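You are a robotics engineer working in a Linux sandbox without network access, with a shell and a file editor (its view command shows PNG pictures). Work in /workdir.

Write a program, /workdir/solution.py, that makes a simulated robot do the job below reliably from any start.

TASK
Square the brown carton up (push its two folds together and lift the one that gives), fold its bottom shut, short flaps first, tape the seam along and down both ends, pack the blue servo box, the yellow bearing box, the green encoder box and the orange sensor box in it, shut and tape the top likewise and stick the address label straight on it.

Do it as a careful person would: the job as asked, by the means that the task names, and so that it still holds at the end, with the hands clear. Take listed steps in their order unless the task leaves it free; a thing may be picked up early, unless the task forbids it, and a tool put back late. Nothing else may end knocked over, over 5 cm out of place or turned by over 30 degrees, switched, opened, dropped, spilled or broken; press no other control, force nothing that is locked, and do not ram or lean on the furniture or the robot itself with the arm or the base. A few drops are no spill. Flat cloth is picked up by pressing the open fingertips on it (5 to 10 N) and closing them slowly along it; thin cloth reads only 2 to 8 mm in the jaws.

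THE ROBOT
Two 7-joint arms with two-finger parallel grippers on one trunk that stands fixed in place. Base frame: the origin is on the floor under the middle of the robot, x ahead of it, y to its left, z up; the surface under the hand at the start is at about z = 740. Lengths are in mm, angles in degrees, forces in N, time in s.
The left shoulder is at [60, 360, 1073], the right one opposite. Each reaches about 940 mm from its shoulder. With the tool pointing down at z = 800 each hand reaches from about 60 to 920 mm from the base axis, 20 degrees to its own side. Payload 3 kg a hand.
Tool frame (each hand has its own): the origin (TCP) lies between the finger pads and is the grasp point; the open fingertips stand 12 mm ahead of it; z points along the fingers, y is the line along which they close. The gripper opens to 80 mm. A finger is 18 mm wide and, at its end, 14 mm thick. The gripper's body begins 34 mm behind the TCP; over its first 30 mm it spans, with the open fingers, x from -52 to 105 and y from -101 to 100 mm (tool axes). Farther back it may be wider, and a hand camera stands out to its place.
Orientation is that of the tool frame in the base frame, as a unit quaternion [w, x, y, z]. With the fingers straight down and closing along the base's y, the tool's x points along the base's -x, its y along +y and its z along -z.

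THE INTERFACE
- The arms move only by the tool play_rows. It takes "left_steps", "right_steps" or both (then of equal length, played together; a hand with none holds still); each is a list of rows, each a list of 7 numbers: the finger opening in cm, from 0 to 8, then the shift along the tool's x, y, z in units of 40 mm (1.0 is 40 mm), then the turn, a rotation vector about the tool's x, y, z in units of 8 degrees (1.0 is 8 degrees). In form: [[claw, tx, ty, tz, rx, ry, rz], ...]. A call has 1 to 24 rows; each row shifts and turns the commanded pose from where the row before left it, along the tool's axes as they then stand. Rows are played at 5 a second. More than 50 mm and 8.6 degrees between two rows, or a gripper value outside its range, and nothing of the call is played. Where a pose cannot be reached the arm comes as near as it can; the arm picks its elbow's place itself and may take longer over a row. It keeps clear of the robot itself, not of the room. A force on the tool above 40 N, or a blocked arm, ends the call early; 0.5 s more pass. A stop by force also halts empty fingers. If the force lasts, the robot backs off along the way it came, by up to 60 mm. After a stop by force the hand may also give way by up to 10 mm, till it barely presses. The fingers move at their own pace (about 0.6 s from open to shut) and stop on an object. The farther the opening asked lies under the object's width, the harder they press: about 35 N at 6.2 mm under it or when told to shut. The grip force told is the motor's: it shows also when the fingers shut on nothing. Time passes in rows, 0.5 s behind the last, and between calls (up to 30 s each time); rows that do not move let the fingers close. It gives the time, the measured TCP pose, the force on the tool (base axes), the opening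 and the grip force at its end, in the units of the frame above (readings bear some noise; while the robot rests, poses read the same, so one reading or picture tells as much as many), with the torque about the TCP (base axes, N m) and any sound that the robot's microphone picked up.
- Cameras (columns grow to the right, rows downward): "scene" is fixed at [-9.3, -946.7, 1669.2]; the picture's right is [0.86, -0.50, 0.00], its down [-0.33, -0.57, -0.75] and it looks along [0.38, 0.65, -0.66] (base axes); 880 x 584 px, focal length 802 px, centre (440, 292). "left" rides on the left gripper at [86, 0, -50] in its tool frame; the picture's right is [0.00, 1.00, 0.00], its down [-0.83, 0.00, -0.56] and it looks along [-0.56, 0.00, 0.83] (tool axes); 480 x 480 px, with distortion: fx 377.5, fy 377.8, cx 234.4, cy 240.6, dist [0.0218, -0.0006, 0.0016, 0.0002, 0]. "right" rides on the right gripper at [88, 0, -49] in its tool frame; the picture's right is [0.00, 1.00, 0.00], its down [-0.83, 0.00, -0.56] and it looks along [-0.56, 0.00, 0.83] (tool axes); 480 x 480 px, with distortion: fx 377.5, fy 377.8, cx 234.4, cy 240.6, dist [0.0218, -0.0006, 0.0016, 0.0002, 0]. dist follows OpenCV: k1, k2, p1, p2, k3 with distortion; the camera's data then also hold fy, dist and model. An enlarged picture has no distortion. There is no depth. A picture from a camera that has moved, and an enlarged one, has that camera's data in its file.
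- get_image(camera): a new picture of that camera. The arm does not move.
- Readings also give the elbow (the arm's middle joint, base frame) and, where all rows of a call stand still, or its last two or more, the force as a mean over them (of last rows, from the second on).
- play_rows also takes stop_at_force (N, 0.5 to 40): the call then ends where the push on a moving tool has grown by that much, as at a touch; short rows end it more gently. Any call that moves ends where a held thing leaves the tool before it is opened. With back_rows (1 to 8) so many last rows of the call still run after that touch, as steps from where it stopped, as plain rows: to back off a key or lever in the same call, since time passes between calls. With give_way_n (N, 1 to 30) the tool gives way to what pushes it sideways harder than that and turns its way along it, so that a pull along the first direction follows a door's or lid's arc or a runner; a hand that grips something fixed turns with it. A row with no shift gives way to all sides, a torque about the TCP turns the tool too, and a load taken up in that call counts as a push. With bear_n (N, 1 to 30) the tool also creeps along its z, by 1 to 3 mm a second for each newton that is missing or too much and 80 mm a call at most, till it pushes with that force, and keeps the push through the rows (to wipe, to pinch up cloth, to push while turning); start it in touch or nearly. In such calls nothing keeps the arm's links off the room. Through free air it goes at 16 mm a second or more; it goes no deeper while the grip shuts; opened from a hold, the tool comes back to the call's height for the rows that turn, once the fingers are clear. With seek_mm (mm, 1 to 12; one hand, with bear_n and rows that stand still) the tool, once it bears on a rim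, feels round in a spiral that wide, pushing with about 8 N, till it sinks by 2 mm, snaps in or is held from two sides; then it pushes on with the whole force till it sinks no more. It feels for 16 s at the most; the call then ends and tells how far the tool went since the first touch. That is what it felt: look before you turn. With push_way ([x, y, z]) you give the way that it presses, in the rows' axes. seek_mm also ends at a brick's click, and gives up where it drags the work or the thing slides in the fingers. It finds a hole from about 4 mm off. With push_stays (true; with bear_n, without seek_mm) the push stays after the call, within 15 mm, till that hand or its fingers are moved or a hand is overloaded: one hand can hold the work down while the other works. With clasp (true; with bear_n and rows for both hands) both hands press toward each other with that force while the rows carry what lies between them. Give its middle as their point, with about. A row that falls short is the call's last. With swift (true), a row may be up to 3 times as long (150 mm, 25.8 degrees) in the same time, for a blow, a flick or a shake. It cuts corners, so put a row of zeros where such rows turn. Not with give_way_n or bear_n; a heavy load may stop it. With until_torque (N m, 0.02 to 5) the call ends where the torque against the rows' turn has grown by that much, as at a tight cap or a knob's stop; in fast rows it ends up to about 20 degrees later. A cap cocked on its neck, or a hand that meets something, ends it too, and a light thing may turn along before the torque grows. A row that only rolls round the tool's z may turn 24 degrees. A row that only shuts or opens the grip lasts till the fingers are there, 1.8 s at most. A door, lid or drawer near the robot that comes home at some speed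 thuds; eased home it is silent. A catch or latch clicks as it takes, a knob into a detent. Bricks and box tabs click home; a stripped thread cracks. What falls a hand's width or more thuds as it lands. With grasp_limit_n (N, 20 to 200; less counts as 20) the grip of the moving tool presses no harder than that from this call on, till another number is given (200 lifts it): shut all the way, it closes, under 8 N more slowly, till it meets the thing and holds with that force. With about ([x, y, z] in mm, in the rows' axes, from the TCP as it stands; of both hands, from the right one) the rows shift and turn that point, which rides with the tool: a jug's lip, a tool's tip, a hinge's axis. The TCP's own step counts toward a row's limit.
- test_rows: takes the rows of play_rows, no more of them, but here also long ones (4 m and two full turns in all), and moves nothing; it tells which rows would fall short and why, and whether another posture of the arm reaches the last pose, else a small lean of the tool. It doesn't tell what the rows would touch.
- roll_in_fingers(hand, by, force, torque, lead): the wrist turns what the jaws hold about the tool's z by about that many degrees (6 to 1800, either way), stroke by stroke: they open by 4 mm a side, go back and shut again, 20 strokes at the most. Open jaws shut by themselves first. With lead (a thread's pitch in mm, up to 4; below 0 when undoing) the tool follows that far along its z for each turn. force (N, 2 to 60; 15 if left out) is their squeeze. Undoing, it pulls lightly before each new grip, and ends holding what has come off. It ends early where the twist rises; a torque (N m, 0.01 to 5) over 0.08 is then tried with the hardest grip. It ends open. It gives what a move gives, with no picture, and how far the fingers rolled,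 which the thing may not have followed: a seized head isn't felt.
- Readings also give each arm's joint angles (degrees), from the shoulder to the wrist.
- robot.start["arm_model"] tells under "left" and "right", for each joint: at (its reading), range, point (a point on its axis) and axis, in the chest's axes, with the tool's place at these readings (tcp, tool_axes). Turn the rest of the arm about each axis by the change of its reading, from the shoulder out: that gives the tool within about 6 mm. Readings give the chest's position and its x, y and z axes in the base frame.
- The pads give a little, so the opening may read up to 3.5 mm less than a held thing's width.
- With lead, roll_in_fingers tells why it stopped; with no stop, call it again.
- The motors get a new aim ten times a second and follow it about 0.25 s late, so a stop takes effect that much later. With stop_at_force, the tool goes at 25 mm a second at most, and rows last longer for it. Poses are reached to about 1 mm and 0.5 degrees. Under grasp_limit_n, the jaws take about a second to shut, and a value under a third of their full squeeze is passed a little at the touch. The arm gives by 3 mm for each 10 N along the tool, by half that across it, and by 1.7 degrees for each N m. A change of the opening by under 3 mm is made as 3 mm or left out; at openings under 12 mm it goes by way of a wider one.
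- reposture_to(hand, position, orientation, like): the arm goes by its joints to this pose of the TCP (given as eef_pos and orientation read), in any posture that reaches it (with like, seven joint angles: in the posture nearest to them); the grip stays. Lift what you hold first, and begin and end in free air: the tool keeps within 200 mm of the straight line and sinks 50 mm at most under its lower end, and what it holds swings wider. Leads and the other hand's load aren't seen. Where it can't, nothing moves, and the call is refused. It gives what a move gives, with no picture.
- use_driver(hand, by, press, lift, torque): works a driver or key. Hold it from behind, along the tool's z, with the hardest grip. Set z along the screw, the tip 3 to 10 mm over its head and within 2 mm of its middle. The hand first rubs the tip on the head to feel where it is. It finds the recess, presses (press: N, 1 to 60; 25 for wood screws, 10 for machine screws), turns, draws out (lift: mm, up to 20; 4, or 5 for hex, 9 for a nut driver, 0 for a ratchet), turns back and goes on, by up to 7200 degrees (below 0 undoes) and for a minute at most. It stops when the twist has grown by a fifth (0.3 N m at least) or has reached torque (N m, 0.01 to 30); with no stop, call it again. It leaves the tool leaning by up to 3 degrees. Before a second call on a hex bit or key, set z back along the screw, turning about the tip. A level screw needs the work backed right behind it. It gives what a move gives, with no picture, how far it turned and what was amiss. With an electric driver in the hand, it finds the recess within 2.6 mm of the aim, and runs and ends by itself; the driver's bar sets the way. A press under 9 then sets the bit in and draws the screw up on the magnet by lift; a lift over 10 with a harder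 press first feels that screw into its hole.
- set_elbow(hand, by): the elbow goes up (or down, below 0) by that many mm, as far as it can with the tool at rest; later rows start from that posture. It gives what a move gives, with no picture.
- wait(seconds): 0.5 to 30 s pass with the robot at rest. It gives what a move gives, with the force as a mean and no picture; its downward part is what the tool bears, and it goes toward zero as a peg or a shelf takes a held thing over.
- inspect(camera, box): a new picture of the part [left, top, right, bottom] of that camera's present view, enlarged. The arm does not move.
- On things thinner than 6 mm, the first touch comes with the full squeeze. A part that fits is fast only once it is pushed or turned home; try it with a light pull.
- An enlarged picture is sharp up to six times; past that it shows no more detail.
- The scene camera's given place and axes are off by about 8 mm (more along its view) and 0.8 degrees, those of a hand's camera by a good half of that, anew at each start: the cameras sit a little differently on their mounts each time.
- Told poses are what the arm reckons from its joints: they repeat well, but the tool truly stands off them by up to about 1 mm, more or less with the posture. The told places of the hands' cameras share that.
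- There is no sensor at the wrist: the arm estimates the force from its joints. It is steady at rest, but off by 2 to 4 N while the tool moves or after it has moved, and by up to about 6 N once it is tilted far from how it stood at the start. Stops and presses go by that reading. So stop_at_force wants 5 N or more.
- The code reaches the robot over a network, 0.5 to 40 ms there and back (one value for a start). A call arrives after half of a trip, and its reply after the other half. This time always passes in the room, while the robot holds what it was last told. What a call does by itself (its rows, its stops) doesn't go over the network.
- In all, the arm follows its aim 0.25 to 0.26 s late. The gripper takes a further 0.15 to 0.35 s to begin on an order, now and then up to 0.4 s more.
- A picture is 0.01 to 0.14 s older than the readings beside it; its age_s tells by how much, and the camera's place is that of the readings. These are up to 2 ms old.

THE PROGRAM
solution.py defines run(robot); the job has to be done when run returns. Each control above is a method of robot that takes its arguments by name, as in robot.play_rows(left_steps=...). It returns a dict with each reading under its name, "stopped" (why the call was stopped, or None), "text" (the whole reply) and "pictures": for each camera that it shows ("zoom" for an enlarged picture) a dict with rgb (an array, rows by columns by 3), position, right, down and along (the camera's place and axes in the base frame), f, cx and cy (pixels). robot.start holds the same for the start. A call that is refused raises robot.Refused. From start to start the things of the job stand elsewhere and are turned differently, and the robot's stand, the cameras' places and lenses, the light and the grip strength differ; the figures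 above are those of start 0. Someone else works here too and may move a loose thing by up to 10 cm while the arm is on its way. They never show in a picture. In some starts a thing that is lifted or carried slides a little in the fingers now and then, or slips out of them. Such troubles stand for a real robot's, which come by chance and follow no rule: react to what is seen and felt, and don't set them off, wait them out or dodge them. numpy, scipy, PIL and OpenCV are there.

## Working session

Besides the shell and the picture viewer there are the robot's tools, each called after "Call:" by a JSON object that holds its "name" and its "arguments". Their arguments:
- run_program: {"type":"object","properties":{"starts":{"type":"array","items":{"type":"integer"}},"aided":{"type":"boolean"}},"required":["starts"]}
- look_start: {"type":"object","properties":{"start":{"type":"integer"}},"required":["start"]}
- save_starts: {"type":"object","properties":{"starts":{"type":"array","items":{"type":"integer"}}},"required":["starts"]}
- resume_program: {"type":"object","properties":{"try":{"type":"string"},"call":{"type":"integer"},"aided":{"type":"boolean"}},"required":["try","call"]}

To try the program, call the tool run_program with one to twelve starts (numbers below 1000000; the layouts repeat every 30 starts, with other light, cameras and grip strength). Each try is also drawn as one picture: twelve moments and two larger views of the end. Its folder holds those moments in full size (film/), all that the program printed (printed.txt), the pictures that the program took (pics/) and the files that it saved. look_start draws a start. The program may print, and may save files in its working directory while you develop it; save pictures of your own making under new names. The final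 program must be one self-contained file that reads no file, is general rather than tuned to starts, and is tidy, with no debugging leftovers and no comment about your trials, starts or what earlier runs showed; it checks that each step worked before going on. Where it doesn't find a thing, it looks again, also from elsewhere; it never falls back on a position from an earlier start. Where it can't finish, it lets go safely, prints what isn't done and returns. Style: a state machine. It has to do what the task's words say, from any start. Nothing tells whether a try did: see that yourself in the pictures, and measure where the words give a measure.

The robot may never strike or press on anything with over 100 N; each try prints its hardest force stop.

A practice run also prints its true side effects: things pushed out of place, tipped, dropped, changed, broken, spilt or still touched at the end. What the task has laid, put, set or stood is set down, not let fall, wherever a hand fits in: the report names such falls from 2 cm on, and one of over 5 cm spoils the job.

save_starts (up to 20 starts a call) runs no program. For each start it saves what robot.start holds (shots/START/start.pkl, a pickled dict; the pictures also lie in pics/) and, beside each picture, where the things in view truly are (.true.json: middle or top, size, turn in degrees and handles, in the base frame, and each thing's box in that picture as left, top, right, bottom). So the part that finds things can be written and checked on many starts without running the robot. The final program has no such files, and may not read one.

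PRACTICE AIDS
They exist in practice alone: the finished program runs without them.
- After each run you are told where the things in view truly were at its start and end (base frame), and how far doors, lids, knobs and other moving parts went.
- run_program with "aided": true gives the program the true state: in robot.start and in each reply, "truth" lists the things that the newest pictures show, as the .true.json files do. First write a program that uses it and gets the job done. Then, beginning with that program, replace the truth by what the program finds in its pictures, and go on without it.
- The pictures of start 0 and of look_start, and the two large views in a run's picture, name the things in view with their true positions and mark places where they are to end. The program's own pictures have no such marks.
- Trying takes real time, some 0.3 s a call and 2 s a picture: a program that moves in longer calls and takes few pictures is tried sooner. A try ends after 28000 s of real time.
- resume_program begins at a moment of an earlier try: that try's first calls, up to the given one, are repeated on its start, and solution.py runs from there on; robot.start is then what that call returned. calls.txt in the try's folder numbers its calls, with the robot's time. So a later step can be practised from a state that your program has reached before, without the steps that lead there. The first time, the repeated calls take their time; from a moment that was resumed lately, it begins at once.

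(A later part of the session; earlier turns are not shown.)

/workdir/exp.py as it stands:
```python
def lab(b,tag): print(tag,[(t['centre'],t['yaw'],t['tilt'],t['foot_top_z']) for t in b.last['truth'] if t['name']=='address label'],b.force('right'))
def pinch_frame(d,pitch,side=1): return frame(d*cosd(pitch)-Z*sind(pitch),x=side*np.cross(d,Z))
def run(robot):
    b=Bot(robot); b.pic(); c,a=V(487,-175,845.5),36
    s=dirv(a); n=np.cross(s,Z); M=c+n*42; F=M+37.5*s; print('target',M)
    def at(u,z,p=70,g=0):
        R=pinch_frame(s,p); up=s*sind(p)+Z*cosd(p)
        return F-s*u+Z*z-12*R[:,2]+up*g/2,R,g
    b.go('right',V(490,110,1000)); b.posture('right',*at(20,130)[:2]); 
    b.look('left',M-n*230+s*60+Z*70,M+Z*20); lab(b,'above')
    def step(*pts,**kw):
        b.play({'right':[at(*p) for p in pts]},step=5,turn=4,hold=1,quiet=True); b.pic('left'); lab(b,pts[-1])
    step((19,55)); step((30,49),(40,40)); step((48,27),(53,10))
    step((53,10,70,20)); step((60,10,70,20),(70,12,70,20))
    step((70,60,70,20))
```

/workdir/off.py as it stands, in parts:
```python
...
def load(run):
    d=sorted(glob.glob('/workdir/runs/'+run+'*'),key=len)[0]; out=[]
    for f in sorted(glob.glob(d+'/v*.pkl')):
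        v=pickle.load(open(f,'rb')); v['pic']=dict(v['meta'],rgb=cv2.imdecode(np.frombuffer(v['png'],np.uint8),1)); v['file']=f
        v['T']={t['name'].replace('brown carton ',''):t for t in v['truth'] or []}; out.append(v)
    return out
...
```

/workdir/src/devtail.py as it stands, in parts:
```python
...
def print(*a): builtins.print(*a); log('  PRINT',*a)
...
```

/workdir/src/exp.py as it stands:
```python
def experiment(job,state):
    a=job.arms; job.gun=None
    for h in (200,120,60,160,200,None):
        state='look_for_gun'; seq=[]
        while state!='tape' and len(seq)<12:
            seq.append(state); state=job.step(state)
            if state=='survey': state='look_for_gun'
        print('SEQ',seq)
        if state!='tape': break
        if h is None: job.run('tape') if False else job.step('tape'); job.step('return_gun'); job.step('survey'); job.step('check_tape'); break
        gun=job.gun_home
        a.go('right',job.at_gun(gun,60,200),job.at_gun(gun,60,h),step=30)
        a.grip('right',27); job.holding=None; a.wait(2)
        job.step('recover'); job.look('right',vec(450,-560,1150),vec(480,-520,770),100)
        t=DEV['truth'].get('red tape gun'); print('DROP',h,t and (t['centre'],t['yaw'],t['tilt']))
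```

```bash
cd /workdir; grep -n "==\|PRINT\|??\|CARTON" runs/078_start45/log.txt | cut -c1-170 | tail -45; python3 - <<'E'
from off import *
for v in load('078_start45'):
    t=v['T'].get('back wall')
    if t: print(v['file'][-7:-4],v['tag'],t['centre'],end=' | ')
E
```

```text
202:== #33 look_for_gun t=708 call 302 cpu 94
213:== #34 take_gun t=730 call 313 cpu 99
222:  PRINT SEQ ['look_for_gun', 'drag_gun', 'look_for_gun', 'flip_gun', 'look_for_gun', 'drag_gun', 'look_for_gun', 'take_gun']
225:== #35 recover t=753 call 325 cpu 100
233:  PRINT DROP 60 ([538.0, -423.0, 767.0], -60.0, 176)
234:== #36 look_for_gun t=767 call 333 cpu 100
247:== #37 drag_gun t=794 call 345 cpu 117
258:== #38 look_for_gun t=822 call 357 cpu 118
271:== #39 flip_gun t=854 call 368 cpu 140
283:== #40 look_for_gun t=909 call 383 cpu 141
294:== #41 drag_gun t=933 call 394 cpu 145
305:== #42 look_for_gun t=954 call 405 cpu 147
316:== #43 take_gun t=977 call 416 cpu 151
325:  PRINT SEQ ['look_for_gun', 'drag_gun', 'look_for_gun', 'flip_gun', 'look_for_gun', 'drag_gun', 'look_for_gun', 'take_gun']
327:  ?? heard thud
329:== #44 recover t=1000 call 428 cpu 152
336:  PRINT DROP 160 ([509.0, -426.0, 767.0], -46.0, 176)
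337:== #45 look_for_gun t=1012 call 435 cpu 153
350:== #46 drag_gun t=1039 call 447 cpu 172
361:== #47 look_for_gun t=1069 call 459 cpu 173
374:== #48 flip_gun t=1100 call 470 cpu 194
386:== #49 look_for_gun t=1155 call 485 cpu 195
397:== #50 drag_gun t=1179 call 496 cpu 200
408:== #51 look_for_gun t=1200 call 507 cpu 201
419:== #52 take_gun t=1223 call 518 cpu 205
428:  PRINT SEQ ['look_for_gun', 'drag_gun', 'look_for_gun', 'flip_gun', 'look_for_gun', 'drag_gun', 'look_for_gun', 'take_gun']
430:  ?? heard thud
432:== #53 recover t=1246 call 530 cpu 206
439:  PRINT DROP 200 ([447.0, -443.0, 769.0], -88.0, 0)
440:== #54 look_for_gun t=1258 call 537 cpu 207
451:== #55 drag_gun t=1277 call 549 cpu 210
462:== #56 look_for_gun t=1300 call 561 cpu 211
473:== #57 take_gun t=1322 call 572 cpu 215
482:  PRINT SEQ ['look_for_gun', 'drag_gun', 'look_for_gun', 'take_gun']
483:== #58 tape t=1339 call 581 cpu 216
491:  ?? heard rip
493:  ?? heard rip
498:  ?? stopped in row 3 (left hand) the force on the tool passed its limit at 46 N (the readings are from after the stop); the commanded pose is now the measured one
501:  PRINT tape: stopped in row 3 (left hand): the force on the tool passed its limit at 46 N (the readings are from after the stop); the commanded pose is now the measu
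502:== #59 return_gun t=1366 call 594 cpu 216
503:  ?? heard snap
509:== #60 survey t=1379 call 599 cpu 216
514:  CARTON v122 seen bottom up 411.3 -132.8 h-8.8 s90 [90, 87, 50, 52] 0.47 | true bottom up 404.5 -133.5 h-12.1 s90 [90, 91, 48, 53] | 13s
515:== #61 check_tape t=1389 call 603 cpu 229
524:  PRINT check_tape: the tape falls short
023 look_for_gun [494.0, -264.0, 871.0] | 024 look_for_gun [494.0, -264.0, 871.0] | 025 take_gun [494.0, -264.0, 871.0] | 026 recover [463.0, -243.0, 871.0] | 027 look_for_gun [463.0, -243.0, 871.0] | 028 look_for_gun [463.0, -243.0, 871.0] | 029 look_for_gun [463.0, -243.0, 871.0] | 030 look_for_gun [463.0, -243.0, 871.0] | 031 drag_gun [463.0, -243.0, 871.0] | 032 look_for_gun [463.0, -243.0, 871.0] | 033 look_for_gun [463.0, -243.0, 871.0] | 034 look_for_gun [463.0, -243.0, 871.0] | 035 look_for_gun [463.0, -243.0, 871.0] | 036 flip_gun [463.0, -243.0, 871.0] | 037 look_for_gun [463.0, -243.0, 871.0] | 038 look_for_gun [463.0, -243.0, 871.0] | 039 look_for_gun [463.0, -243.0, 871.0] | 040 look_for_gun [463.0, -243.0, 871.0] | 041 drag_gun [463.0, -243.0, 871.0] | 042 look_for_gun [463.0, -243.0, 871.0] | 043 look_for_gun [463.0, -243.0, 871.0] | 044 look_for_gun [463.0, -243.0, 871.0] | 045 look_for_gun [463.0, -243.0, 871.0] | 046 take_gun [463.0, -243.0, 871.0] | 047 recover [463.0, -243.0, 871.0] | 048 look_for_gun [463.0, -243.0, 871.0] | 049 look_for_gun [463.0, -243.0, 871.0] | 050 look_for_gun [463.0, -243.0, 871.0] | 051 look_for_gun [463.0, -243.0, 871.0] | 052 drag_gun [463.0, -243.0, 871.0] | 053 look_for_gun [463.0, -243.0, 871.0] | 054 look_for_gun [463.0, -243.0, 871.0] | 055 look_for_gun [463.0, -243.0, 871.0] | 056 look_for_gun [463.0, -243.0, 871.0] | 057 flip_gun [463.0, -243.0, 871.0] | 058 look_for_gun [463.0, -243.0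, 871.0] | 059 look_for_gun [463.0, -243.0, 871.0] | 060 look_for_gun [463.0, -243.0, 871.0] | 061 look_for_gun [463.0, -243.0, 871.0] | 062 drag_gun [463.0, -243.0, 871.0] | 063 look_for_gun [463.0, -243.0, 871.0] | 064 look_for_gun [463.0, -243.0, 871.0] | 065 look_for_gun [463.0, -243.0, 871.0] | 066 look_for_gun [463.0, -243.0, 871.0] | 067 take_gun [463.0, -243.0, 871.0] | 068 recover [463.0, -243.0, 871.0] | 069 look_for_gun [463.0, -243.0, 871.0] | 070 look_for_gun [463.0, -243.0, 871.0] | 071 look_for_gun [463.0, -243.0, 871.0] | 072 look_for_gun [463.0, -243.0, 871.0] | 073 drag_gun [463.0, -243.0, 871.0] | 074 look_for_gun [463.0, -243.0, 871.0] | 075 look_for_gun [463.0, -243.0, 871.0] | 076 look_for_gun [463.0, -243.0, 871.0] | 077 look_for_gun [463.0, -243.0, 871.0] | 078 flip_gun [463.0, -243.0, 871.0] | 079 look_for_gun [463.0, -243.0, 871.0] | 080 look_for_gun [463.0, -243.0, 871.0] | 081 look_for_gun [463.0, -243.0, 871.0] | 082 look_for_gun [463.0, -243.0, 871.0] | 083 drag_gun [463.0, -243.0, 871.0] | 084 look_for_gun [463.0, -243.0, 871.0] | 085 look_for_gun [463.0, -243.0, 871.0] | 086 look_for_gun [463.0, -243.0, 871.0] | 087 look_for_gun [463.0, -243.0, 871.0] | 088 take_gun [463.0, -243.0, 871.0] | 089 recover [463.0, -243.0, 871.0] | 090 look_for_gun [463.0, -243.0, 871.0] | 091 look_for_gun [463.0, -243.0, 871.0] | 092 look_for_gun [463.0, -243.0, 871.0] | 093 look_for_gun [463.0, -243.0, 871.0] | 094 drag_gun [463.0, -243.0, 871.0] | 095 look_for_gun [463.0, -243.0, 871.0] | 096 look_for_gun [463.0, -243.0, 871.0] | 097 look_for_gun [463.0, -243.0, 871.0] | 098 look_for_gun [463.0, -243.0, 871.0] | 099 flip_gun [463.0, -243.0, 871.0] | 100 look_for_gun [463.0, -243.0, 871.0] | 101 look_for_gun [463.0, -243.0, 871.0] | 102 look_for_gun [463.0, -243.0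, 871.0] | 103 look_for_gun [463.0, -243.0, 871.0] | 104 drag_gun [463.0, -243.0, 871.0] | 105 look_for_gun [463.0, -243.0, 871.0] | 106 look_for_gun [463.0, -243.0, 871.0] | 107 look_for_gun [463.0, -243.0, 871.0] | 108 look_for_gun [463.0, -243.0, 871.0] | 109 take_gun [463.0, -243.0, 871.0] | 110 recover [463.0, -243.0, 871.0] | 111 look_for_gun [463.0, -243.0, 871.0] | 112 look_for_gun [463.0, -243.0, 871.0] | 113 look_for_gun [463.0, -243.0, 871.0] | 114 look_for_gun [463.0, -243.0, 871.0] | 115 drag_gun [463.0, -243.0, 871.0] | 116 look_for_gun [463.0, -243.0, 871.0] | 117 look_for_gun [463.0, -243.0, 871.0] | 118 look_for_gun [463.0, -243.0, 871.0] | 119 look_for_gun [463.0, -243.0, 871.0] | 120 take_gun [463.0, -243.0, 871.0] | 121 survey [387.0, -213.0, 871.0] | 122 survey [387.0, -213.0, 871.0] | 123 check_tape [387.0, -213.0, 871.0] | 124 check_tape [387.0, -213.0, 871.0] | 
```

View /workdir/runs/078_start45/film.png

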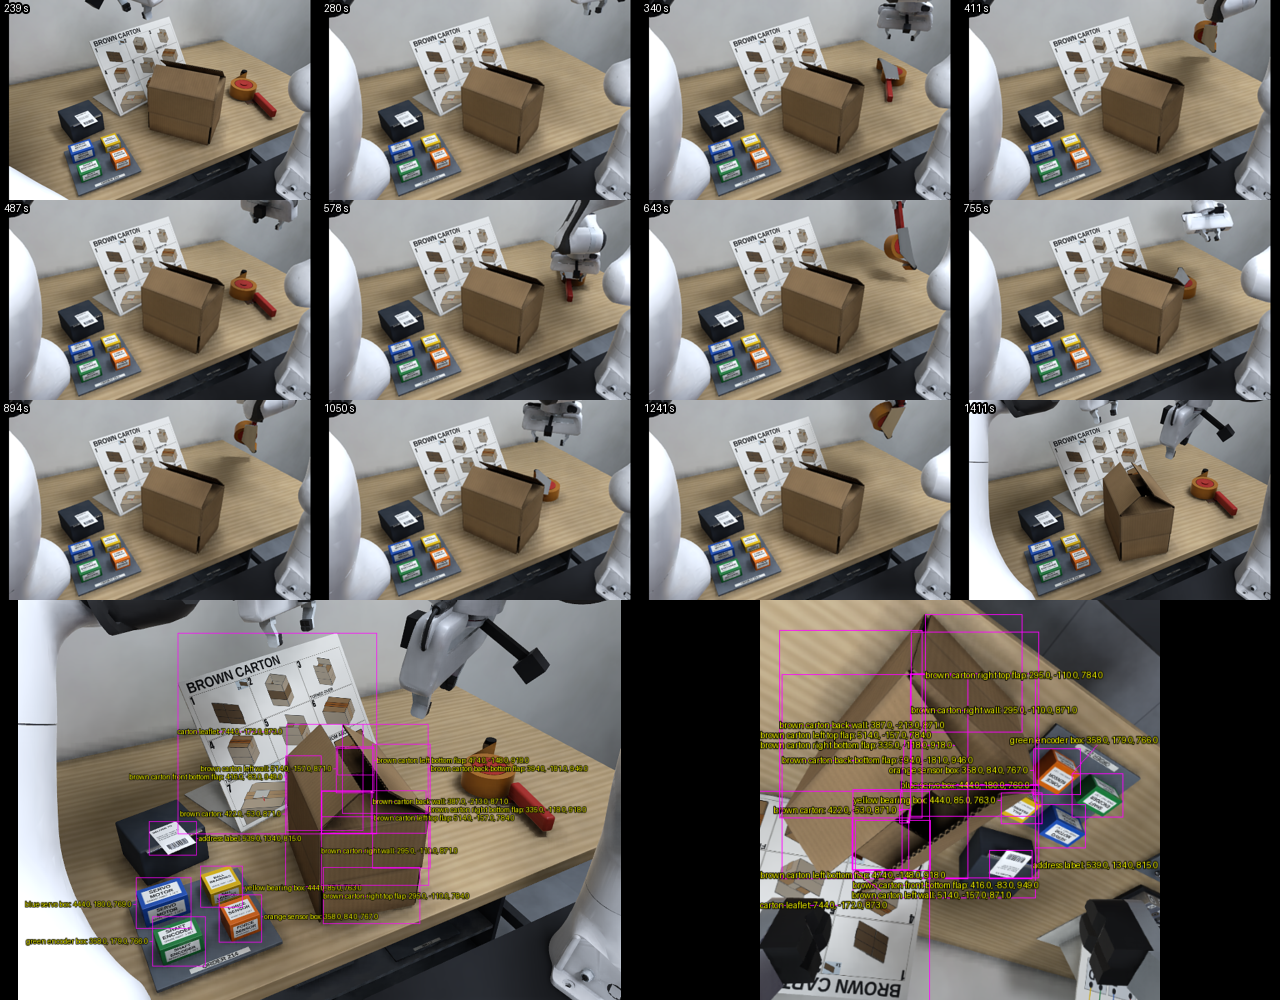

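```bash
cd /workdir && cat mk.sh && wc src/* && cat src/core.py
```

```text
#!/bin/bash
# mk.sh exp : core+sight+job+dev overlay+experiment ; mk.sh dev : full job with logging ; mk.sh final
cd /workdir/src; touch sight.py job.py devtail.py
case "$1" in
 final) cat core.py sight.py job.py > ../solution.py;;
 dev) cat core.py sight.py job.py devhead.py devtail.py > ../solution.py;;
 *) cat core.py sight.py job.py devhead.py devtail.py exp.py > ../solution.py;;
esac
python3 -m py_compile ../solution.py
  247  1210  9722 src/core.py
   52   181  2625 src/devhead.py
  104   475  6464 src/devtail.py
   15    49   827 src/exp.py
  737  4821 39482 src/job.py
  486  3267 24870 src/sight.py
 1641 10003 83990 total
"""Squares up a carton, tapes its bottom, packs four boxes, tapes its top and labels it.

Lengths are in mm and angles in degrees, in the robot's base frame. A pose is a pair of a
position and a rotation matrix; a waypoint is a pose, with an opening of the jaws or without.
"""
import itertools
import math
from collections import Counter
from dataclasses import dataclass, replace

import cv2
import numpy as np
from scipy.ndimage import maximum_filter
from scipy.optimize import least_squares
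from scipy.spatial.transform import Rotation

HANDS = ("left", "right")
SIGN = {"left": 1, "right": -1}
X, Y, Z = np.eye(3)
TABLE = 740.0


class Trouble(Exception):
    """A step did not go as it should."""


# ---------------------------------------------------------------- geometry

def vec(*parts):
    return np.array(parts, float)


def unit(v):
    return np.asarray(v, float) / np.linalg.norm(v)


def sind(angle):
    return math.sin(math.radians(angle))


def cosd(angle):
    return math.cos(math.radians(angle))


def way(heading):
    """The level unit vector of a heading."""
    return vec(cosd(heading), sind(heading), 0)


def heading_of(v):
    return math.degrees(math.atan2(v[1], v[0]))


def wrap(angle, period=360):
    return (angle + period / 2) % period - period / 2


def at_height(p, z):
    return vec(p[0], p[1], z)


def rot(axis, angle):
    return Rotation.from_rotvec(unit(axis) * math.radians(angle)).as_matrix()


def turn_between(a, b):
    """The rotation vector from orientation a to b, in the axes of a."""
    return np.degrees(Rotation.from_matrix(a.T @ b).as_rotvec())


def frame(z, x):
    """The orientation with this z axis whose x axis lies nearest to x."""
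    z = unit(z)
    x = unit(x - z * (x @ z))
    return np.column_stack([x, np.cross(z, x), z])


def down(yaw):
    """Fingers straight down, the camera looking out toward this heading."""
    return frame(-Z, -way(yaw))


def tilted(side, tilt):
    """Fingers down, the camera on this side, the fingers swung toward that side by tilt."""
    return frame(side * sind(tilt) - Z * cosd(tilt), side)


def placed(point, orientation, tool_point):
    """The pose that brings a point of the tool onto a point of the room."""
    return point - orientation @ tool_point, orientation


TIP = vec(0, 0, 12)
TIP_CAMERA_EDGE = vec(9, 0, 12)
TIP_FAR_EDGE = vec(-9, 0, 12)
CAMERA_SEAT = vec(87, 0, -50)
CAMERA_AXES = np.column_stack([[0, 1, 0], unit([-0.83, 0, -0.56]), unit([-0.56, 0, 0.83])])


def hand_outline(opening):
    """Points on the fingers and on the underside of the hand, in the tool's axes."""
    half = min(opening, 80) / 2
    fingers = [(x, s * (half + out), z) for x in (-9, 9) for s in (-1, 1) for out, z in ((0, 12), (14, 12), (20, -15))]
    body = [(x, y, -34) for x in (-20, 20) for y in range(-100, 101, 20)]
    block = [(-52, y, z) for y in (-25, 0, 25) for z in (-46, -70, -95)]
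    camera = [(x, y, z) for x, z in ((75, -34), (105, -34), (115, -60)) for y in (-25, 0, 25)]
    return np.array(fingers + body + block + camera, float)


def looking(eye, target, yaw=None):
    """The pose whose camera is at eye and sees the target clear of the fingers."""
    along = unit(target - eye)
    ahead = along * vec(1, 1, 0) if yaw is None else way(yaw)
    lower = unit(ahead - along * (ahead @ along))
    camera = np.column_stack([np.cross(lower, along), lower, along]) @ rot(X, -9)
    return placed(eye, camera @ CAMERA_AXES.T, CAMERA_SEAT)


# ---------------------------------------------------------------- arms

class Arms:
    """Moves the hands by poses, and raises Trouble where a move doesn't come off."""

    def __init__(self, robot):
        self.robot = robot
        self.reply = robot.start
        self.model, self.chest = robot.start["arm_model"], vec(*robot.start["chest position"])
        self.aim = {hand: self.pose(hand) for hand in HANDS}
        self.jaws = {hand: min(80, self.opening(hand)) for hand in HANDS}

    def pose(self, hand):
        w, x, y, z = self.reply[hand + "_orientation"]
        return vec(*self.reply[hand + "_eef_pos"]), Rotation.from_quat([x, y, z, w]).as_matrix()

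    def force(self, hand):
        return vec(*self.reply[hand + "_wrist_force"])

    def opening(self, hand):
        return float(self.reply[hand + "_opening"])

    def rows(self, paths, step, turn):
        """Cuts the hands' waypoints into rows that keep pace with each other."""
        rows = {hand: [] for hand in paths}
        for waypoints in zip(*paths.values()):
            legs = {}
            for hand, (p, r, *jaws) in zip(paths, waypoints):
                p0, r0 = self.aim[hand]
                legs[hand] = (p - p0, turn_between(r0, r), r0)
                self.aim[hand] = (p, r)
                self.jaws[hand] = min(80, jaws[0]) if jaws else self.jaws[hand]
            count = math.ceil(max(max(np.linalg.norm(shift) / step, np.linalg.norm(swing) / turn, 0.1)
                                  for shift, swing, _ in legs.values()) - 1e-6)
            for hand, (shift, swing, r) in legs.items():
                each = Rotation.from_rotvec(np.radians(swing) / count).as_matrix()
                for _ in range(count):
                    rows[hand].append([self.jaws[hand] / 10, *(r.T @ shift / count / 40), *(swing / count / 8)])
                    r = r @ each
        return rows

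    def play(self, paths, step=45, turn=8, rest=0, **options):
        """Moves the hands through their waypoints. Tells whether stop_at_force met something."""
        rows = self.rows(paths, step, turn)
        for hand in paths:
            rows[hand] += [[self.jaws[hand] / 10, 0, 0, 0, 0, 0, 0]] * rest
        for first in range(0, len(rows[hand]), 24):
            steps = {h + "_steps": np.array(rows[h][first:first + 24], float).tolist() for h in paths}
            self.reply = self.robot.play_rows(**steps, **options)
            short = [f"{key}: {text}" for key, text in self.reply.items() if "out of reach" in key]
            stopped = self.reply["stopped"]
            if stopped or short:
                for h in paths:
                    self.aim[h] = self.pose(h)
                if short:
                    raise Trouble(short[0])
                if "stop_at_force" in options and "force" in stopped:
                    return True
                raise Trouble(stopped)
        return False

    def go(self, hand, *waypoints, **options):
        return self.play({hand: waypoints}, **options)

    def both(self, waypoint_of, stations, **options):
        """Moves both hands through waypoint_of(hand, *station) for each station."""
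        return self.play({h: [waypoint_of(h, *s) for s in stations] for h in HANDS}, **options)

    def shift(self, hand, by, **options):
        p, r = self.aim[hand]
        return self.go(hand, (p + by, r), **options)

    def rise(self, hand, height, back=0):
        """Draws a hand back and up out of the work. Where the arm can't do that, it tries other ways up."""
        for way_out in (-back * self.aim[hand][1][:, 2], 0 * Z, Y * SIGN[hand] * 20 + Z * 20, X * 20 + Z * 20):
            p, r = self.aim[hand]
            try:
                if p[2] < height:
                    self.go(hand, (p + way_out, r), (at_height(p + way_out, height), r), step=15)
                return
            except Trouble as trouble:
                print(f"rise: {trouble}")

    def trim(self):
        """Counts on from where the hands really stand. For free air, before a move that has to be exact."""
        for hand in HANDS:
            self.aim[hand] = (self.pose(hand)[0], self.aim[hand][1])

    def grip(self, hand, opening, limit=200):
        self.jaws[hand] = min(80, opening)
        row = [self.jaws[hand] / 10, 0, 0, 0, 0, 0, 0]
        self.reply = self.robot.play_rows(**{hand + "_steps": [row]}, grasp_limit_n=limit)
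        return self.opening(hand)

    def wait(self, seconds):
        self.reply = self.robot.wait(seconds=seconds)

    def posture(self, hand, pose, like=None):
        """The joint angles for a pose that lie nearest to like; without it, those with the elbow up."""
        arm = self.model[hand]
        low, high = np.array(arm["range"], float).T
        if like is None:
            bearing = heading_of(pose[0] - 200 * pose[1][:, 2] - self.chest - arm["point"][1])
            twist = SIGN[hand] * (heading_of(-pose[1][:, 0]) - bearing)
            like = [-SIGN[hand] * bearing, 0, 0, 135, 0, 60, wrap(twist + 45) - 45]

        def misses(angles):
            p, r = vec(*arm["tcp"]), np.array(arm["tool_axes"]).T
            for point, axis, turn in list(zip(arm["point"], arm["axis"], angles - arm["at"]))[::-1]:
                p, r = point + rot(axis, turn) @ (p - point), rot(axis, turn) @ r
            return np.r_[self.chest + p - pose[0], 5 * turn_between(r, pose[1]), 0.1 * (angles - like)]

        return least_squares(misses, np.clip(like, low + 6, high - 6), bounds=(low + 5, high - 5), x_scale=20).x

    def settle(self, hand, pose, like=None):
        """Goes by the joints to a pose in free air."""
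        x, y, z, w = Rotation.from_matrix(pose[1]).as_quat().tolist()
        try:
            self.reply = self.robot.reposture_to(hand=hand, position=pose[0].tolist(), orientation=[w, x, y, z],
                                                 like=self.posture(hand, pose, like).tolist())
        except self.robot.Refused as refusal:
            raise Trouble(str(refusal)) from None
        self.aim[hand] = self.pose(hand) if self.reply["stopped"] else pose[:2]
        if self.reply["stopped"]:
            raise Trouble(self.reply["stopped"])

    def picture(self, hand):
        return self.robot.get_image(camera=hand)["pictures"][hand]
```

```bash
cd /workdir && sed -n 1,400p src/job.py
```

```text
# ---------------------------------------------------------------- the job

FLAT_STATION = (440, -214, -90)    # places for the carton where both arms have room: x, y and heading
BOTTOM_STATION = (440, -213, 90)
TAPE_STATION = (440, -200, 40)
TURN_STATION = (424, -206, 0)
PACK_STATION = (440, -205, 0)
SPARE_STATION = (440, -310, 0)
GUN_STATION = (490, -550, -40)     # likewise for the handle of a gun that has fallen over
PARK = {"left": (vec(400, 560, 1120), down(0)), "right": (vec(430, -520, 1120), down(0))}
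GUN_GRIP = (vec(52.5, 0, 0), tilted(-X, -10))    # the hand's pose in the gun's axes
BOX_TILT, BOX_DEPTH = 35, 4                      # so held, a box goes to the carton's floor with the hand clear of the walls
SHUT = 85                                        # a short flap that rests higher would jam the long ones
LABEL_SIDE = -53                                 # from the seam to the label's middle


class Job:
    """A state machine. Each state is a method that names the next one; "survey" checks on the carton between the steps."""

    TRIES = 8

    def __init__(self, robot):
        self.arms = Arms(robot)
        self.lenses = {hand: () for hand in HANDS}
        self.carton = self.last_seen = Carton("lying", *FLAT_STATION, shear=2)
        self.taped = []
        self.packed = {}
        self.blocked = []
        self.holding, self.gun_away = None, False
        self.label = self.gun = self.gun_home = self.box = None

    def run(self, state="calibrate"):
        visits = Counter()
        while state != "done":
            visits[state, len(self.taped), len(self.packed)] += state != "survey"
            if visits[state, len(self.taped), len(self.packed)] > self.TRIES:
                print(f"Gave up at '{state}'. Not done: {self.undone()}.")
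                break
            state = self.step(state)
        for _ in range(self.TRIES):
            state = self.step("recover")
            if state in ("return_gun", "return_box"):
                self.step(state)
            elif self.step("withdraw") == "done":
                break

    def step(self, state):
        try:
            return getattr(self, state)()
        except Trouble as trouble:
            print(f"{state}: {trouble}")
            if "left the tool" in str(trouble):
                self.holding = None
            return "recover"

    def undone(self):
        steps = ["shutting and taping the bottom"] * ("bottom up" not in self.taped)
        steps += [f"packing the {name} box" for name in BOX_SIZES if name not in self.packed]
        steps += ["shutting and taping the top"] * ("upright" not in self.taped)
        return ", ".join(steps + ["the label"])

    def recover(self):
        """Lifts the hands clear. A thing that is still in the fingers is dealt with first."""
        self.arms.wait(1.5)
        if self.holding != "label" and self.arms.opening("right") < 10:
            self.holding = None
        for hand in sorted(HANDS, key=lambda hand: -self.arms.aim[hand][0][2]):
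            if hand == "right" and self.holding:
                self.arms.rise(hand, min(self.arms.aim[hand][0][2] + 110, 1150) if self.holding == "gun" else 1040)
            else:
                self.arms.grip(hand, self.arms.opening(hand) + 12)
                self.arms.rise(hand, 1040, back=15)
                self.arms.settle(hand, PARK[hand])
        return {"gun": "return_gun", "box": "return_box", "label": "stick_label", None: "survey"}[self.holding]

    def withdraw(self):
        for hand in HANDS:
            self.arms.settle(hand, PARK[hand])
        return "done"

    # ------------------------------------------------------------ looking

    def view(self, hand):
        return View(self.arms.picture(hand), *self.lenses[hand])

    def aim_camera(self, hand, eye, target, yaw=None):
        pose = looking(eye, target, yaw)
        self.arms.settle(hand, pose)
        self.arms.go(hand, (*pose, 80), rest=1 if self.arms.jaws[hand] > 60 else 5)

    def look(self, hand, eye, target, yaw=None):
        self.aim_camera(hand, eye, target, yaw)
        return self.view(hand)

    def look_closely(self, thing):
        """Makes sure that a thing is still under the right hand. Someone may have moved it while the arm was on its way."""
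        outlines = [Outlines(self.view("right"))]
        here, around = (evidence(outlines, best_solid(outlines, [thing], swing, reach, least=-1).shape())[1]
                        for swing, reach in ((4, 9), (9, 45)))
        if here < max(LIKELY, around - 0.2):
            raise Trouble("it is no longer where it was seen")

    def calibrate(self):
        """Finds how the hands' cameras sit and what colour cast they have, and where the label's feeder stands."""
        self.arms.both(lambda hand: (at_height(self.arms.aim[hand][0] - X * 30, 1100), down(0)), [()])
        self.arms.both(PARK.get, [()])
        spot, views = vec(440, 120, 770), []
        for hand in HANDS:
            s = SIGN[hand]
            for eye, yaw in ((vec(400, 120, 1120), 0), (vec(470, 120 + s * 110, 1080), -80 * s),
                             (vec(290, 120 + s * 40, 1030), -10 * s), (vec(470, 120 - s * 60, 1150), 70 * s)):
                self.arms.go(hand, looking(eye, spot, yaw), rest=1)
                views.append((hand, self.view(hand)))
            self.arms.go(hand, PARK[hand])
        mounts, agreeing = mount_errors(views, FEEDER_TOP)
        self.lenses = {hand: (mounts[hand], colour_gains([v for h, v in views if h == hand])) for hand in HANDS}
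        self.label = find_label([view for _, view in views[::2]], at_height(spot, FEEDER_TOP), 300)
        return "survey" if agreeing > 15 and self.label else "calibrate"

    def see_carton(self):
        """Looks at the carton from both sides; if need be again from elsewhere, and for it in any stance."""
        guesses = [self.carton] + [self.last_seen] * (self.last_seen != self.carton)
        for ahead, aside, up in ((-70, 290, 0), (60, 260, 90), (-130, 230, 120)):
            middle = self.carton.centre
            eye = at_height(middle, max(1160, middle[2] + 350) + up)
            for hand in sorted(HANDS, key=lambda hand: SIGN[hand] * (self.arms.aim[hand][0] - middle)[1]):
                self.aim_camera(hand, eye + vec(ahead, aside, 0) * SIGN[hand], middle)
            seen = find_carton([self.view(hand) for hand in HANDS], guesses)
            if seen:
                self.carton = self.last_seen = seen
                return seen
            guesses = [replace(self.carton, stance="lying", heading=-90, shear=shear) for shear in (2, 30, 60, 90)]
            guesses += [replace(self.carton, stance=stance, heading=heading, shear=90)
                        for stance in ("bottom up", "on end", "upright") for heading in (0, 60, 120)]
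        raise Trouble("the carton is not to be seen")

    def survey(self):
        """Looks at the carton, and names the step that it needs next."""
        carton = self.see_carton()
        short, long = min(carton.flaps[:2]), carton.flaps[2:]
        if carton.stance == "lying":
            if carton.shear > 83:
                return "stand_bottom_up"
            return "square" if carton.shear > 8 or carton.near(FLAT_STATION, 12, 5) else "slide_flat"
        if carton.stance in self.taped and self.gun_away:
            return "look_for_gun"
        if carton.stance == "upright" and "upright" in self.taped:
            return "check_label"
        if carton.stance == "on end" or carton.stance in self.taped:
            return "swing" if carton.stance == "bottom up" and not carton.near(TURN_STATION, 25, 10) else "stand_upright"
        if carton.stance == "upright" and len(self.packed) < len(BOX_SIZES):
            return "count_boxes" if max(long) < -42 else "spread_long_flaps"
        if min(long) > 36:
            return "check_tape" if min(long) > 80 else self.before_taping()
        if carton.stance == "bottom up" and short < SHUT:
            return "fold_both_short_flaps"
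        if abs(carton.flaps[3 if carton.stance == "bottom up" else 0]) < 10 and not carton.near(TAPE_STATION, 12, 4):
            return "steer"
        return "fold_short_flap" if short < SHUT else "fold_long_flaps"

    def before_taping(self):
        return "look_for_gun" if self.carton.near(TAPE_STATION, 22, 8) else "swing"

    # ------------------------------------------------------------ squaring up

    def slide_flat(self):
        """Drags the flat carton under the fingertips of both hands to where both hands have room."""
        def pressing(hand, done, lift=0):
            now = self.carton.toward(FLAT_STATION, done)
            ahead, left, up = (-120, 0, 6.5) if hand == "left" else (120, 35, 9.5)
            point = at_height(now.point(ahead, left, 0), TABLE + up + lift)
            return (*placed(point, tilted(way(now.heading) * -SIGN[hand], 6), TIP_FAR_EDGE), 0)

        self.arms.both(pressing, [(0, 200), (0, 45)])
        self.arms.both(pressing, [(0, 12)], step=15)
        self.arms.both(pressing, [(0,)], step=2.5)
        self.arms.both(pressing, [(done,) for done in np.linspace(0, 1, 7)], step=10, turn=3, rest=1)
        self.arms.both(pressing, [(1, 100)])
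        self.carton = self.carton.toward(FLAT_STATION)
        return "survey"

    def square(self):
        """Squeezes the folds till the right one lifts, and bends the walls past square so that they stay.

        The left fingertips have to slide just over the table, so they feel for it first.
        """
        arms, carton, u = self.arms, self.carton, way(self.carton.heading)

        def travel(shear):
            """The left fingers' lean and travel, and the left fold's: the hand's body nudges the rising wall."""
            lean, slide = np.interp(shear, [50, 75], [0, 14]), np.interp(shear, [20, 70], [0, 95])
            nudge = max(43 * cosd(lean) - z * sind(lean) - (z * cosd(lean) + 43 * sind(lean)) * cosd(shear) / sind(shear)
                        for z in (69, 107))
            return lean, slide, slide + max(nudge, 0)

        first, table = max(carton.shear, 2), TABLE
        origin = at_height(carton.centre, 0) - u * (110 + 80 * cosd(first) + travel(first)[2])

        def pushing(hand, shear, gap=0, lift=0):
            lean, slide, fold = travel(shear)
            squeeze = 0 if gap else np.interp(shear, [8, 20, 40], [19, 10, 5])
            if hand == "left":
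                point = origin + u * (slide + 0.6 * squeeze - gap) + Z * (table + 2.5 + 20 * sind(lean) + lift)
                return (*placed(point, tilted(-u, gap - lean), TIP_FAR_EDGE), 60)
            point = origin + u * (220 + fold + 160 * cosd(shear) - 0.4 * squeeze + gap)
            point += Z * (TABLE + 6.4 + 160 * sind(shear) + lift)
            return (*placed(point, tilted(u, np.interp(shear, [30, 90], [8, 48])), vec(-9, 0, 2)), 60)

        arms.settle("right", pushing("right", first, 8, 250), [-30, 0, 30, 150, 60, 40, -120])
        arms.both(pushing, [(first, 8, 70)])
        arms.both(pushing, [(first, 8, 12), (first, 7, 5)], step=15)
        if first < 20:
            arms.go("left", pushing("left", first, 7, -5.5), step=2, rest=1)
            p, r = arms.pose("left")
            table = min((p + r @ TIP_FAR_EDGE)[2], TABLE + 3)
        arms.both(pushing, [(first, 5)], step=6, rest=1)
        arms.trim()
        arms.both(pushing, [(first,)], step=10, rest=1)
        if first < 20:
            arms.both(pushing, [(s,) for s in (4, 6, 8, 12, 20) if s > first], step=10, turn=4, rest=1)
            if sum(np.linalg.norm(arms.pose(hand)[0] - arms.aim[hand][0]) for hand in HANDS) > 13:
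                arms.both(pushing, [(12,), (first,), (first, 8)], step=10)
                raise Trouble("the fold did not give")
        arms.both(pushing, [(s,) for s in (30, 40, 50, 60, 70, 80, 90, 97) if s > first], step=10, turn=4, rest=1)
        p, r = arms.aim["left"]
        arms.go("left", (p - u * 30 + Z * 10, r), (p - u * 90 + Z * 170, r), (vec(450, 130, 1050), r))
        p, r = arms.aim["right"]

        def arc(shear):
            return p + 160 * (u * (cosd(shear) - cosd(101)) + Z * (sind(shear) - sind(101))), r

        arms.go("right", *map(arc, (110, 120, 128, 134, 137)), step=12, rest=2)
        arms.wait(8)
        arms.go("right", *map(arc, (128, 120, 110, 100, 93)), step=12, rest=1)
        arms.shift("right", u * 15 + Z * 60)
        x, y, _ = origin + u * (110 + travel(97)[2])
        self.carton = replace(carton, x=x, y=y, shear=90)
        return "survey"

    # ------------------------------------------------------------ moving the carton

    def clasp_and_turn(self, goal, axes, contact, turn, hands, height):
        """Takes the carton between the fingertips of both hands, lifts it, turns it and sets it down.

        axes: the heading from the right hand to the left one, at the start and at the end.
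        contact: how far ahead of the carton's middle and above it the fingertips press.
        turn: about the line between the hands; above 0, the top goes away from the robot.
        hands: half their distance, their tilts, their roll at the start and their opening.
        height: that of the carton's middle, by how much of the turn is done.
        """
        arms, start = self.arms, self.carton
        half, tilts, roll, opening = hands

        def clasping(hand, done, z, gap=0):
            axis = way(axes[0] + (axes[1] - axes[0]) * done)
            inward, swing, tilt = -SIGN[hand] * axis, rot(axis, turn * done), tilts[HANDS.index(hand)]
            middle = at_height(start.centre + (goal.centre - start.centre) * done, z)
            middle += swing @ (np.cross(axis, Z) * contact[0] + Z * contact[1])
            r = swing @ rot(axis, roll) @ frame(inward * cosd(tilt) - Z * sind(tilt), Z)
            return (*placed(middle - inward * (half + gap), r, TIP_CAMERA_EDGE), opening)

        z0, z1 = start.centre[2], goal.centre[2]
        for hand in HANDS:
            like = [15, 5, 20, 135, 115, 70, roll + 20] if hand == "left" else [-20, 10, -10, 130, 60, 110, roll + 20]
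            arms.settle(hand, clasping(hand, 0, z0 + 190, 50), like)
        arms.both(clasping, [(0, z0 + 60, 25), (0, z0, 14)])
        arms.both(clasping, [(0, z0)], step=6, rest=2)
        self.carton = goal
        try:
            arms.both(clasping, [(done, height(done)) for done in np.linspace(0, 1, 13)], step=10, turn=3)
        except Trouble:
            arms.both(lambda hand: (arms.aim[hand][0] - Z * 45, arms.aim[hand][1]), [()], step=3, stop_at_force=5)
            raise
        arms.both(clasping, [(1, z1)], step=5, rest=2)
        arms.both(clasping, [(1, z1, 11)], step=5, rest=1)
        arms.both(clasping, [(1, z1 + 40, 13), (1, z1 + 150, 60)])

    def stand_bottom_up(self):
        self.clasp_and_turn(Carton("bottom up", *BOTTOM_STATION), (self.carton.heading + 180, 90), (-22, 48), 90,
                            (109.5, (0, 0), -15, 26), lambda done: np.interp(done, [0, 0.08, 0.92, 1], [853, 910, 910, 900]))
        return "survey"

    def stand_upright(self):
        """Turns the carton over in two quarter turns, by way of its end."""
        axes = (self.carton.heading + 90, 90)
        if self.carton.stance == "bottom up":
            self.clasp_and_turn(Carton("on end", *TURN_STATION).moved(-8, 0, 0), axes, (28, 15), -90, (78.5, (11, 0), 65, 50),
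                                lambda done: TABLE + 12 + 131 * cosd(90 * done) + 114 * sind(90 * done))
        else:
            self.clasp_and_turn(Carton("upright", *PACK_STATION), axes, (35, 25), -90, (78.5, (10, 10), 70, 30),
                                lambda done: TABLE + 12 + 114 * cosd(90 * done) + 53 * sind(90 * done))
        return "survey"

    def swing(self):
        """Slides the shut carton round between the fingertips of both hands, to where it is taped or turned over."""
        station = TURN_STATION if self.carton.stance in self.taped else TAPE_STATION

        def caging(hand, done, gap=0, lift=0):
            now = self.carton.toward(station, done)
            point = now.point(0, SIGN[hand] * (SIDE + 2 + gap), LID - 22 + lift)
            return (*placed(point, tilted(way(now.heading + 90) * SIGN[hand], -22), TIP_FAR_EDGE), 70)

        self.arms.both(caging, [(0, 15, 100), (0, 12, 20)])
        self.arms.both(caging, [(0, 8), (0,)], step=6)
        self.arms.both(caging, [(done,) for done in np.linspace(0, 1, 9)], step=9, turn=3, rest=1)
        self.arms.both(caging, [(1, 12), (1, 20, 100)], step=15)
        self.carton = self.carton.toward(station)
        return "survey"

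    def steer(self, station=TAPE_STATION):
        """Slides the carton by a flap that still stands straight."""
        side, radius, rim = (-90, SIDE, LONG_HINGE + 81) if self.carton.stance == "bottom up" else (0, END, SHORT_HINGE + 80)

        def pinching(done, lift=0):
            now = self.carton.toward(station, done)
            return now.centre + way(now.heading + side) * radius + Z * (rim - 14 + lift), down(now.heading + side + 90)

        self.arms.go("right", (*pinching(0, 60), 50))
        self.arms.go("right", pinching(0), step=20)
        self.arms.grip("right", 0)
        self.arms.go("right", *map(pinching, np.linspace(0, 1, 8)), step=9, turn=3, rest=2)
        self.arms.grip("right", 50)
        self.arms.shift("right", Z * 70)
        self.carton = self.carton.toward(station)
        return "survey"

    def make_room(self):
        """Takes the carton away from a box that has come to lie under its flap."""
        return self.steer(SPARE_STATION)

    # ------------------------------------------------------------ flaps

    def fold_both_short_flaps(self):
        """Bends the short flaps well past shut, so that they spring back no further than that.

        The empty carton would slide from one hand, so both push, each with its inner finger.
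        """
        carton = self.carton

        def pushing(hand, inward, up):
            return carton.point(SIGN[hand] * (164 - inward), 0, SHORT_HINGE + 12 + up), down(carton.heading - 90), 80

        self.arms.both(pushing, [(-30, 120), (-15, 50)])
        self.arms.both(pushing, [(10, 48), (28, 30), (34, 4), (32, -14), (27, -30)], step=10, rest=1)
        self.arms.wait(6)
        self.arms.both(pushing, [(28, -10), (25, 10), (10, 30), (-10, 50)], step=10)
        self.arms.both(pushing, [(-20, 110)])
        self.carton = carton.with_flap(0, 88).with_flap(1, 88)
        return "survey"

    def fold_short_flap(self):
        """The same for one short flap of the packed carton."""
        carton, r = self.carton, tilted(way(self.carton.heading + 90), 10)
        which = 0 if carton.flaps[0] < SHUT else 1

        def pushing(inward, up):
            return (*placed(carton.point((1, -1)[which] * (END - inward), 0, SHORT_HINGE + up), r, TIP_FAR_EDGE), 0)

        self.arms.settle("right", PARK["right"])
        self.arms.go("left", pushing(-35, 140), pushing(-25, 72))
        path = [(-14, 72), (5, 70), (28, 58), (46, 32), (54, 4), (52, -15), (38, -38)]
        self.arms.go("left", *[pushing(*point) for point in path], step=10, rest=1)
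        self.arms.wait(5)
        self.arms.go("left", *[pushing(*point) for point in ((49, -24), (56, -8), (58, 10))], step=12)
        self.arms.go("left", pushing(58, 140))
        self.carton = carton.with_flap(which, 88)
        return "survey"

    def fold_long_flaps(self):
        """Presses both long flaps shut for a while; they spring back about half way."""
        carton, lean = self.carton, 22

        def pushing(hand, radius, angle, gap=2, back=0):
            out = way(carton.heading + 90) * SIGN[hand]

            def ray(a):
                return Z * cosd(a) - out * sind(a)

            reach = ray(angle) * radius if angle >= -lean else ray(angle) * 81 - ray(-lean) * (81 - radius)
            point = carton.point(0, SIDE * SIGN[hand], LONG_HINGE) + reach + gap * ray(angle - 90) + back * ray(-lean)
            return (*placed(point, tilted(out, -lean), TIP_FAR_EDGE if angle < 68 else TIP_CAMERA_EDGE), 70)

        first = min(carton.flaps[2:]) - 16
        self.arms.both(pushing, [(62, first, 2, 100)])
        self.arms.both(pushing, [(62, first)], step=20)
        angles = [a for a in (-55, -40, -22, 0, 15, 30, 45, 60, 75) if a > first + 6]
        self.arms.both(pushing, [(np.interp(a, [0, 60, 75], [62, 48, 34]), a) for a in angles], step=10)
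        self.arms.both(pushing, [(30, 90), (30, 90, -4)], step=3, rest=1)
        self.arms.wait(4)
        self.arms.both(pushing, [(35, 70), (50, 45), (60, 20, 10), (60, 0, 20, 80)], step=15)
        self.carton = replace(carton, flaps=(88, 88, 50, 50))
        return "survey"

    def spread_long_flaps(self):
        """Bends the long flaps outward, which makes room for a hand in the carton."""
        carton = self.carton

        def pushing(hand, radius, angle, gap=1.5):
            out = way(carton.heading + 90) * SIGN[hand]
```

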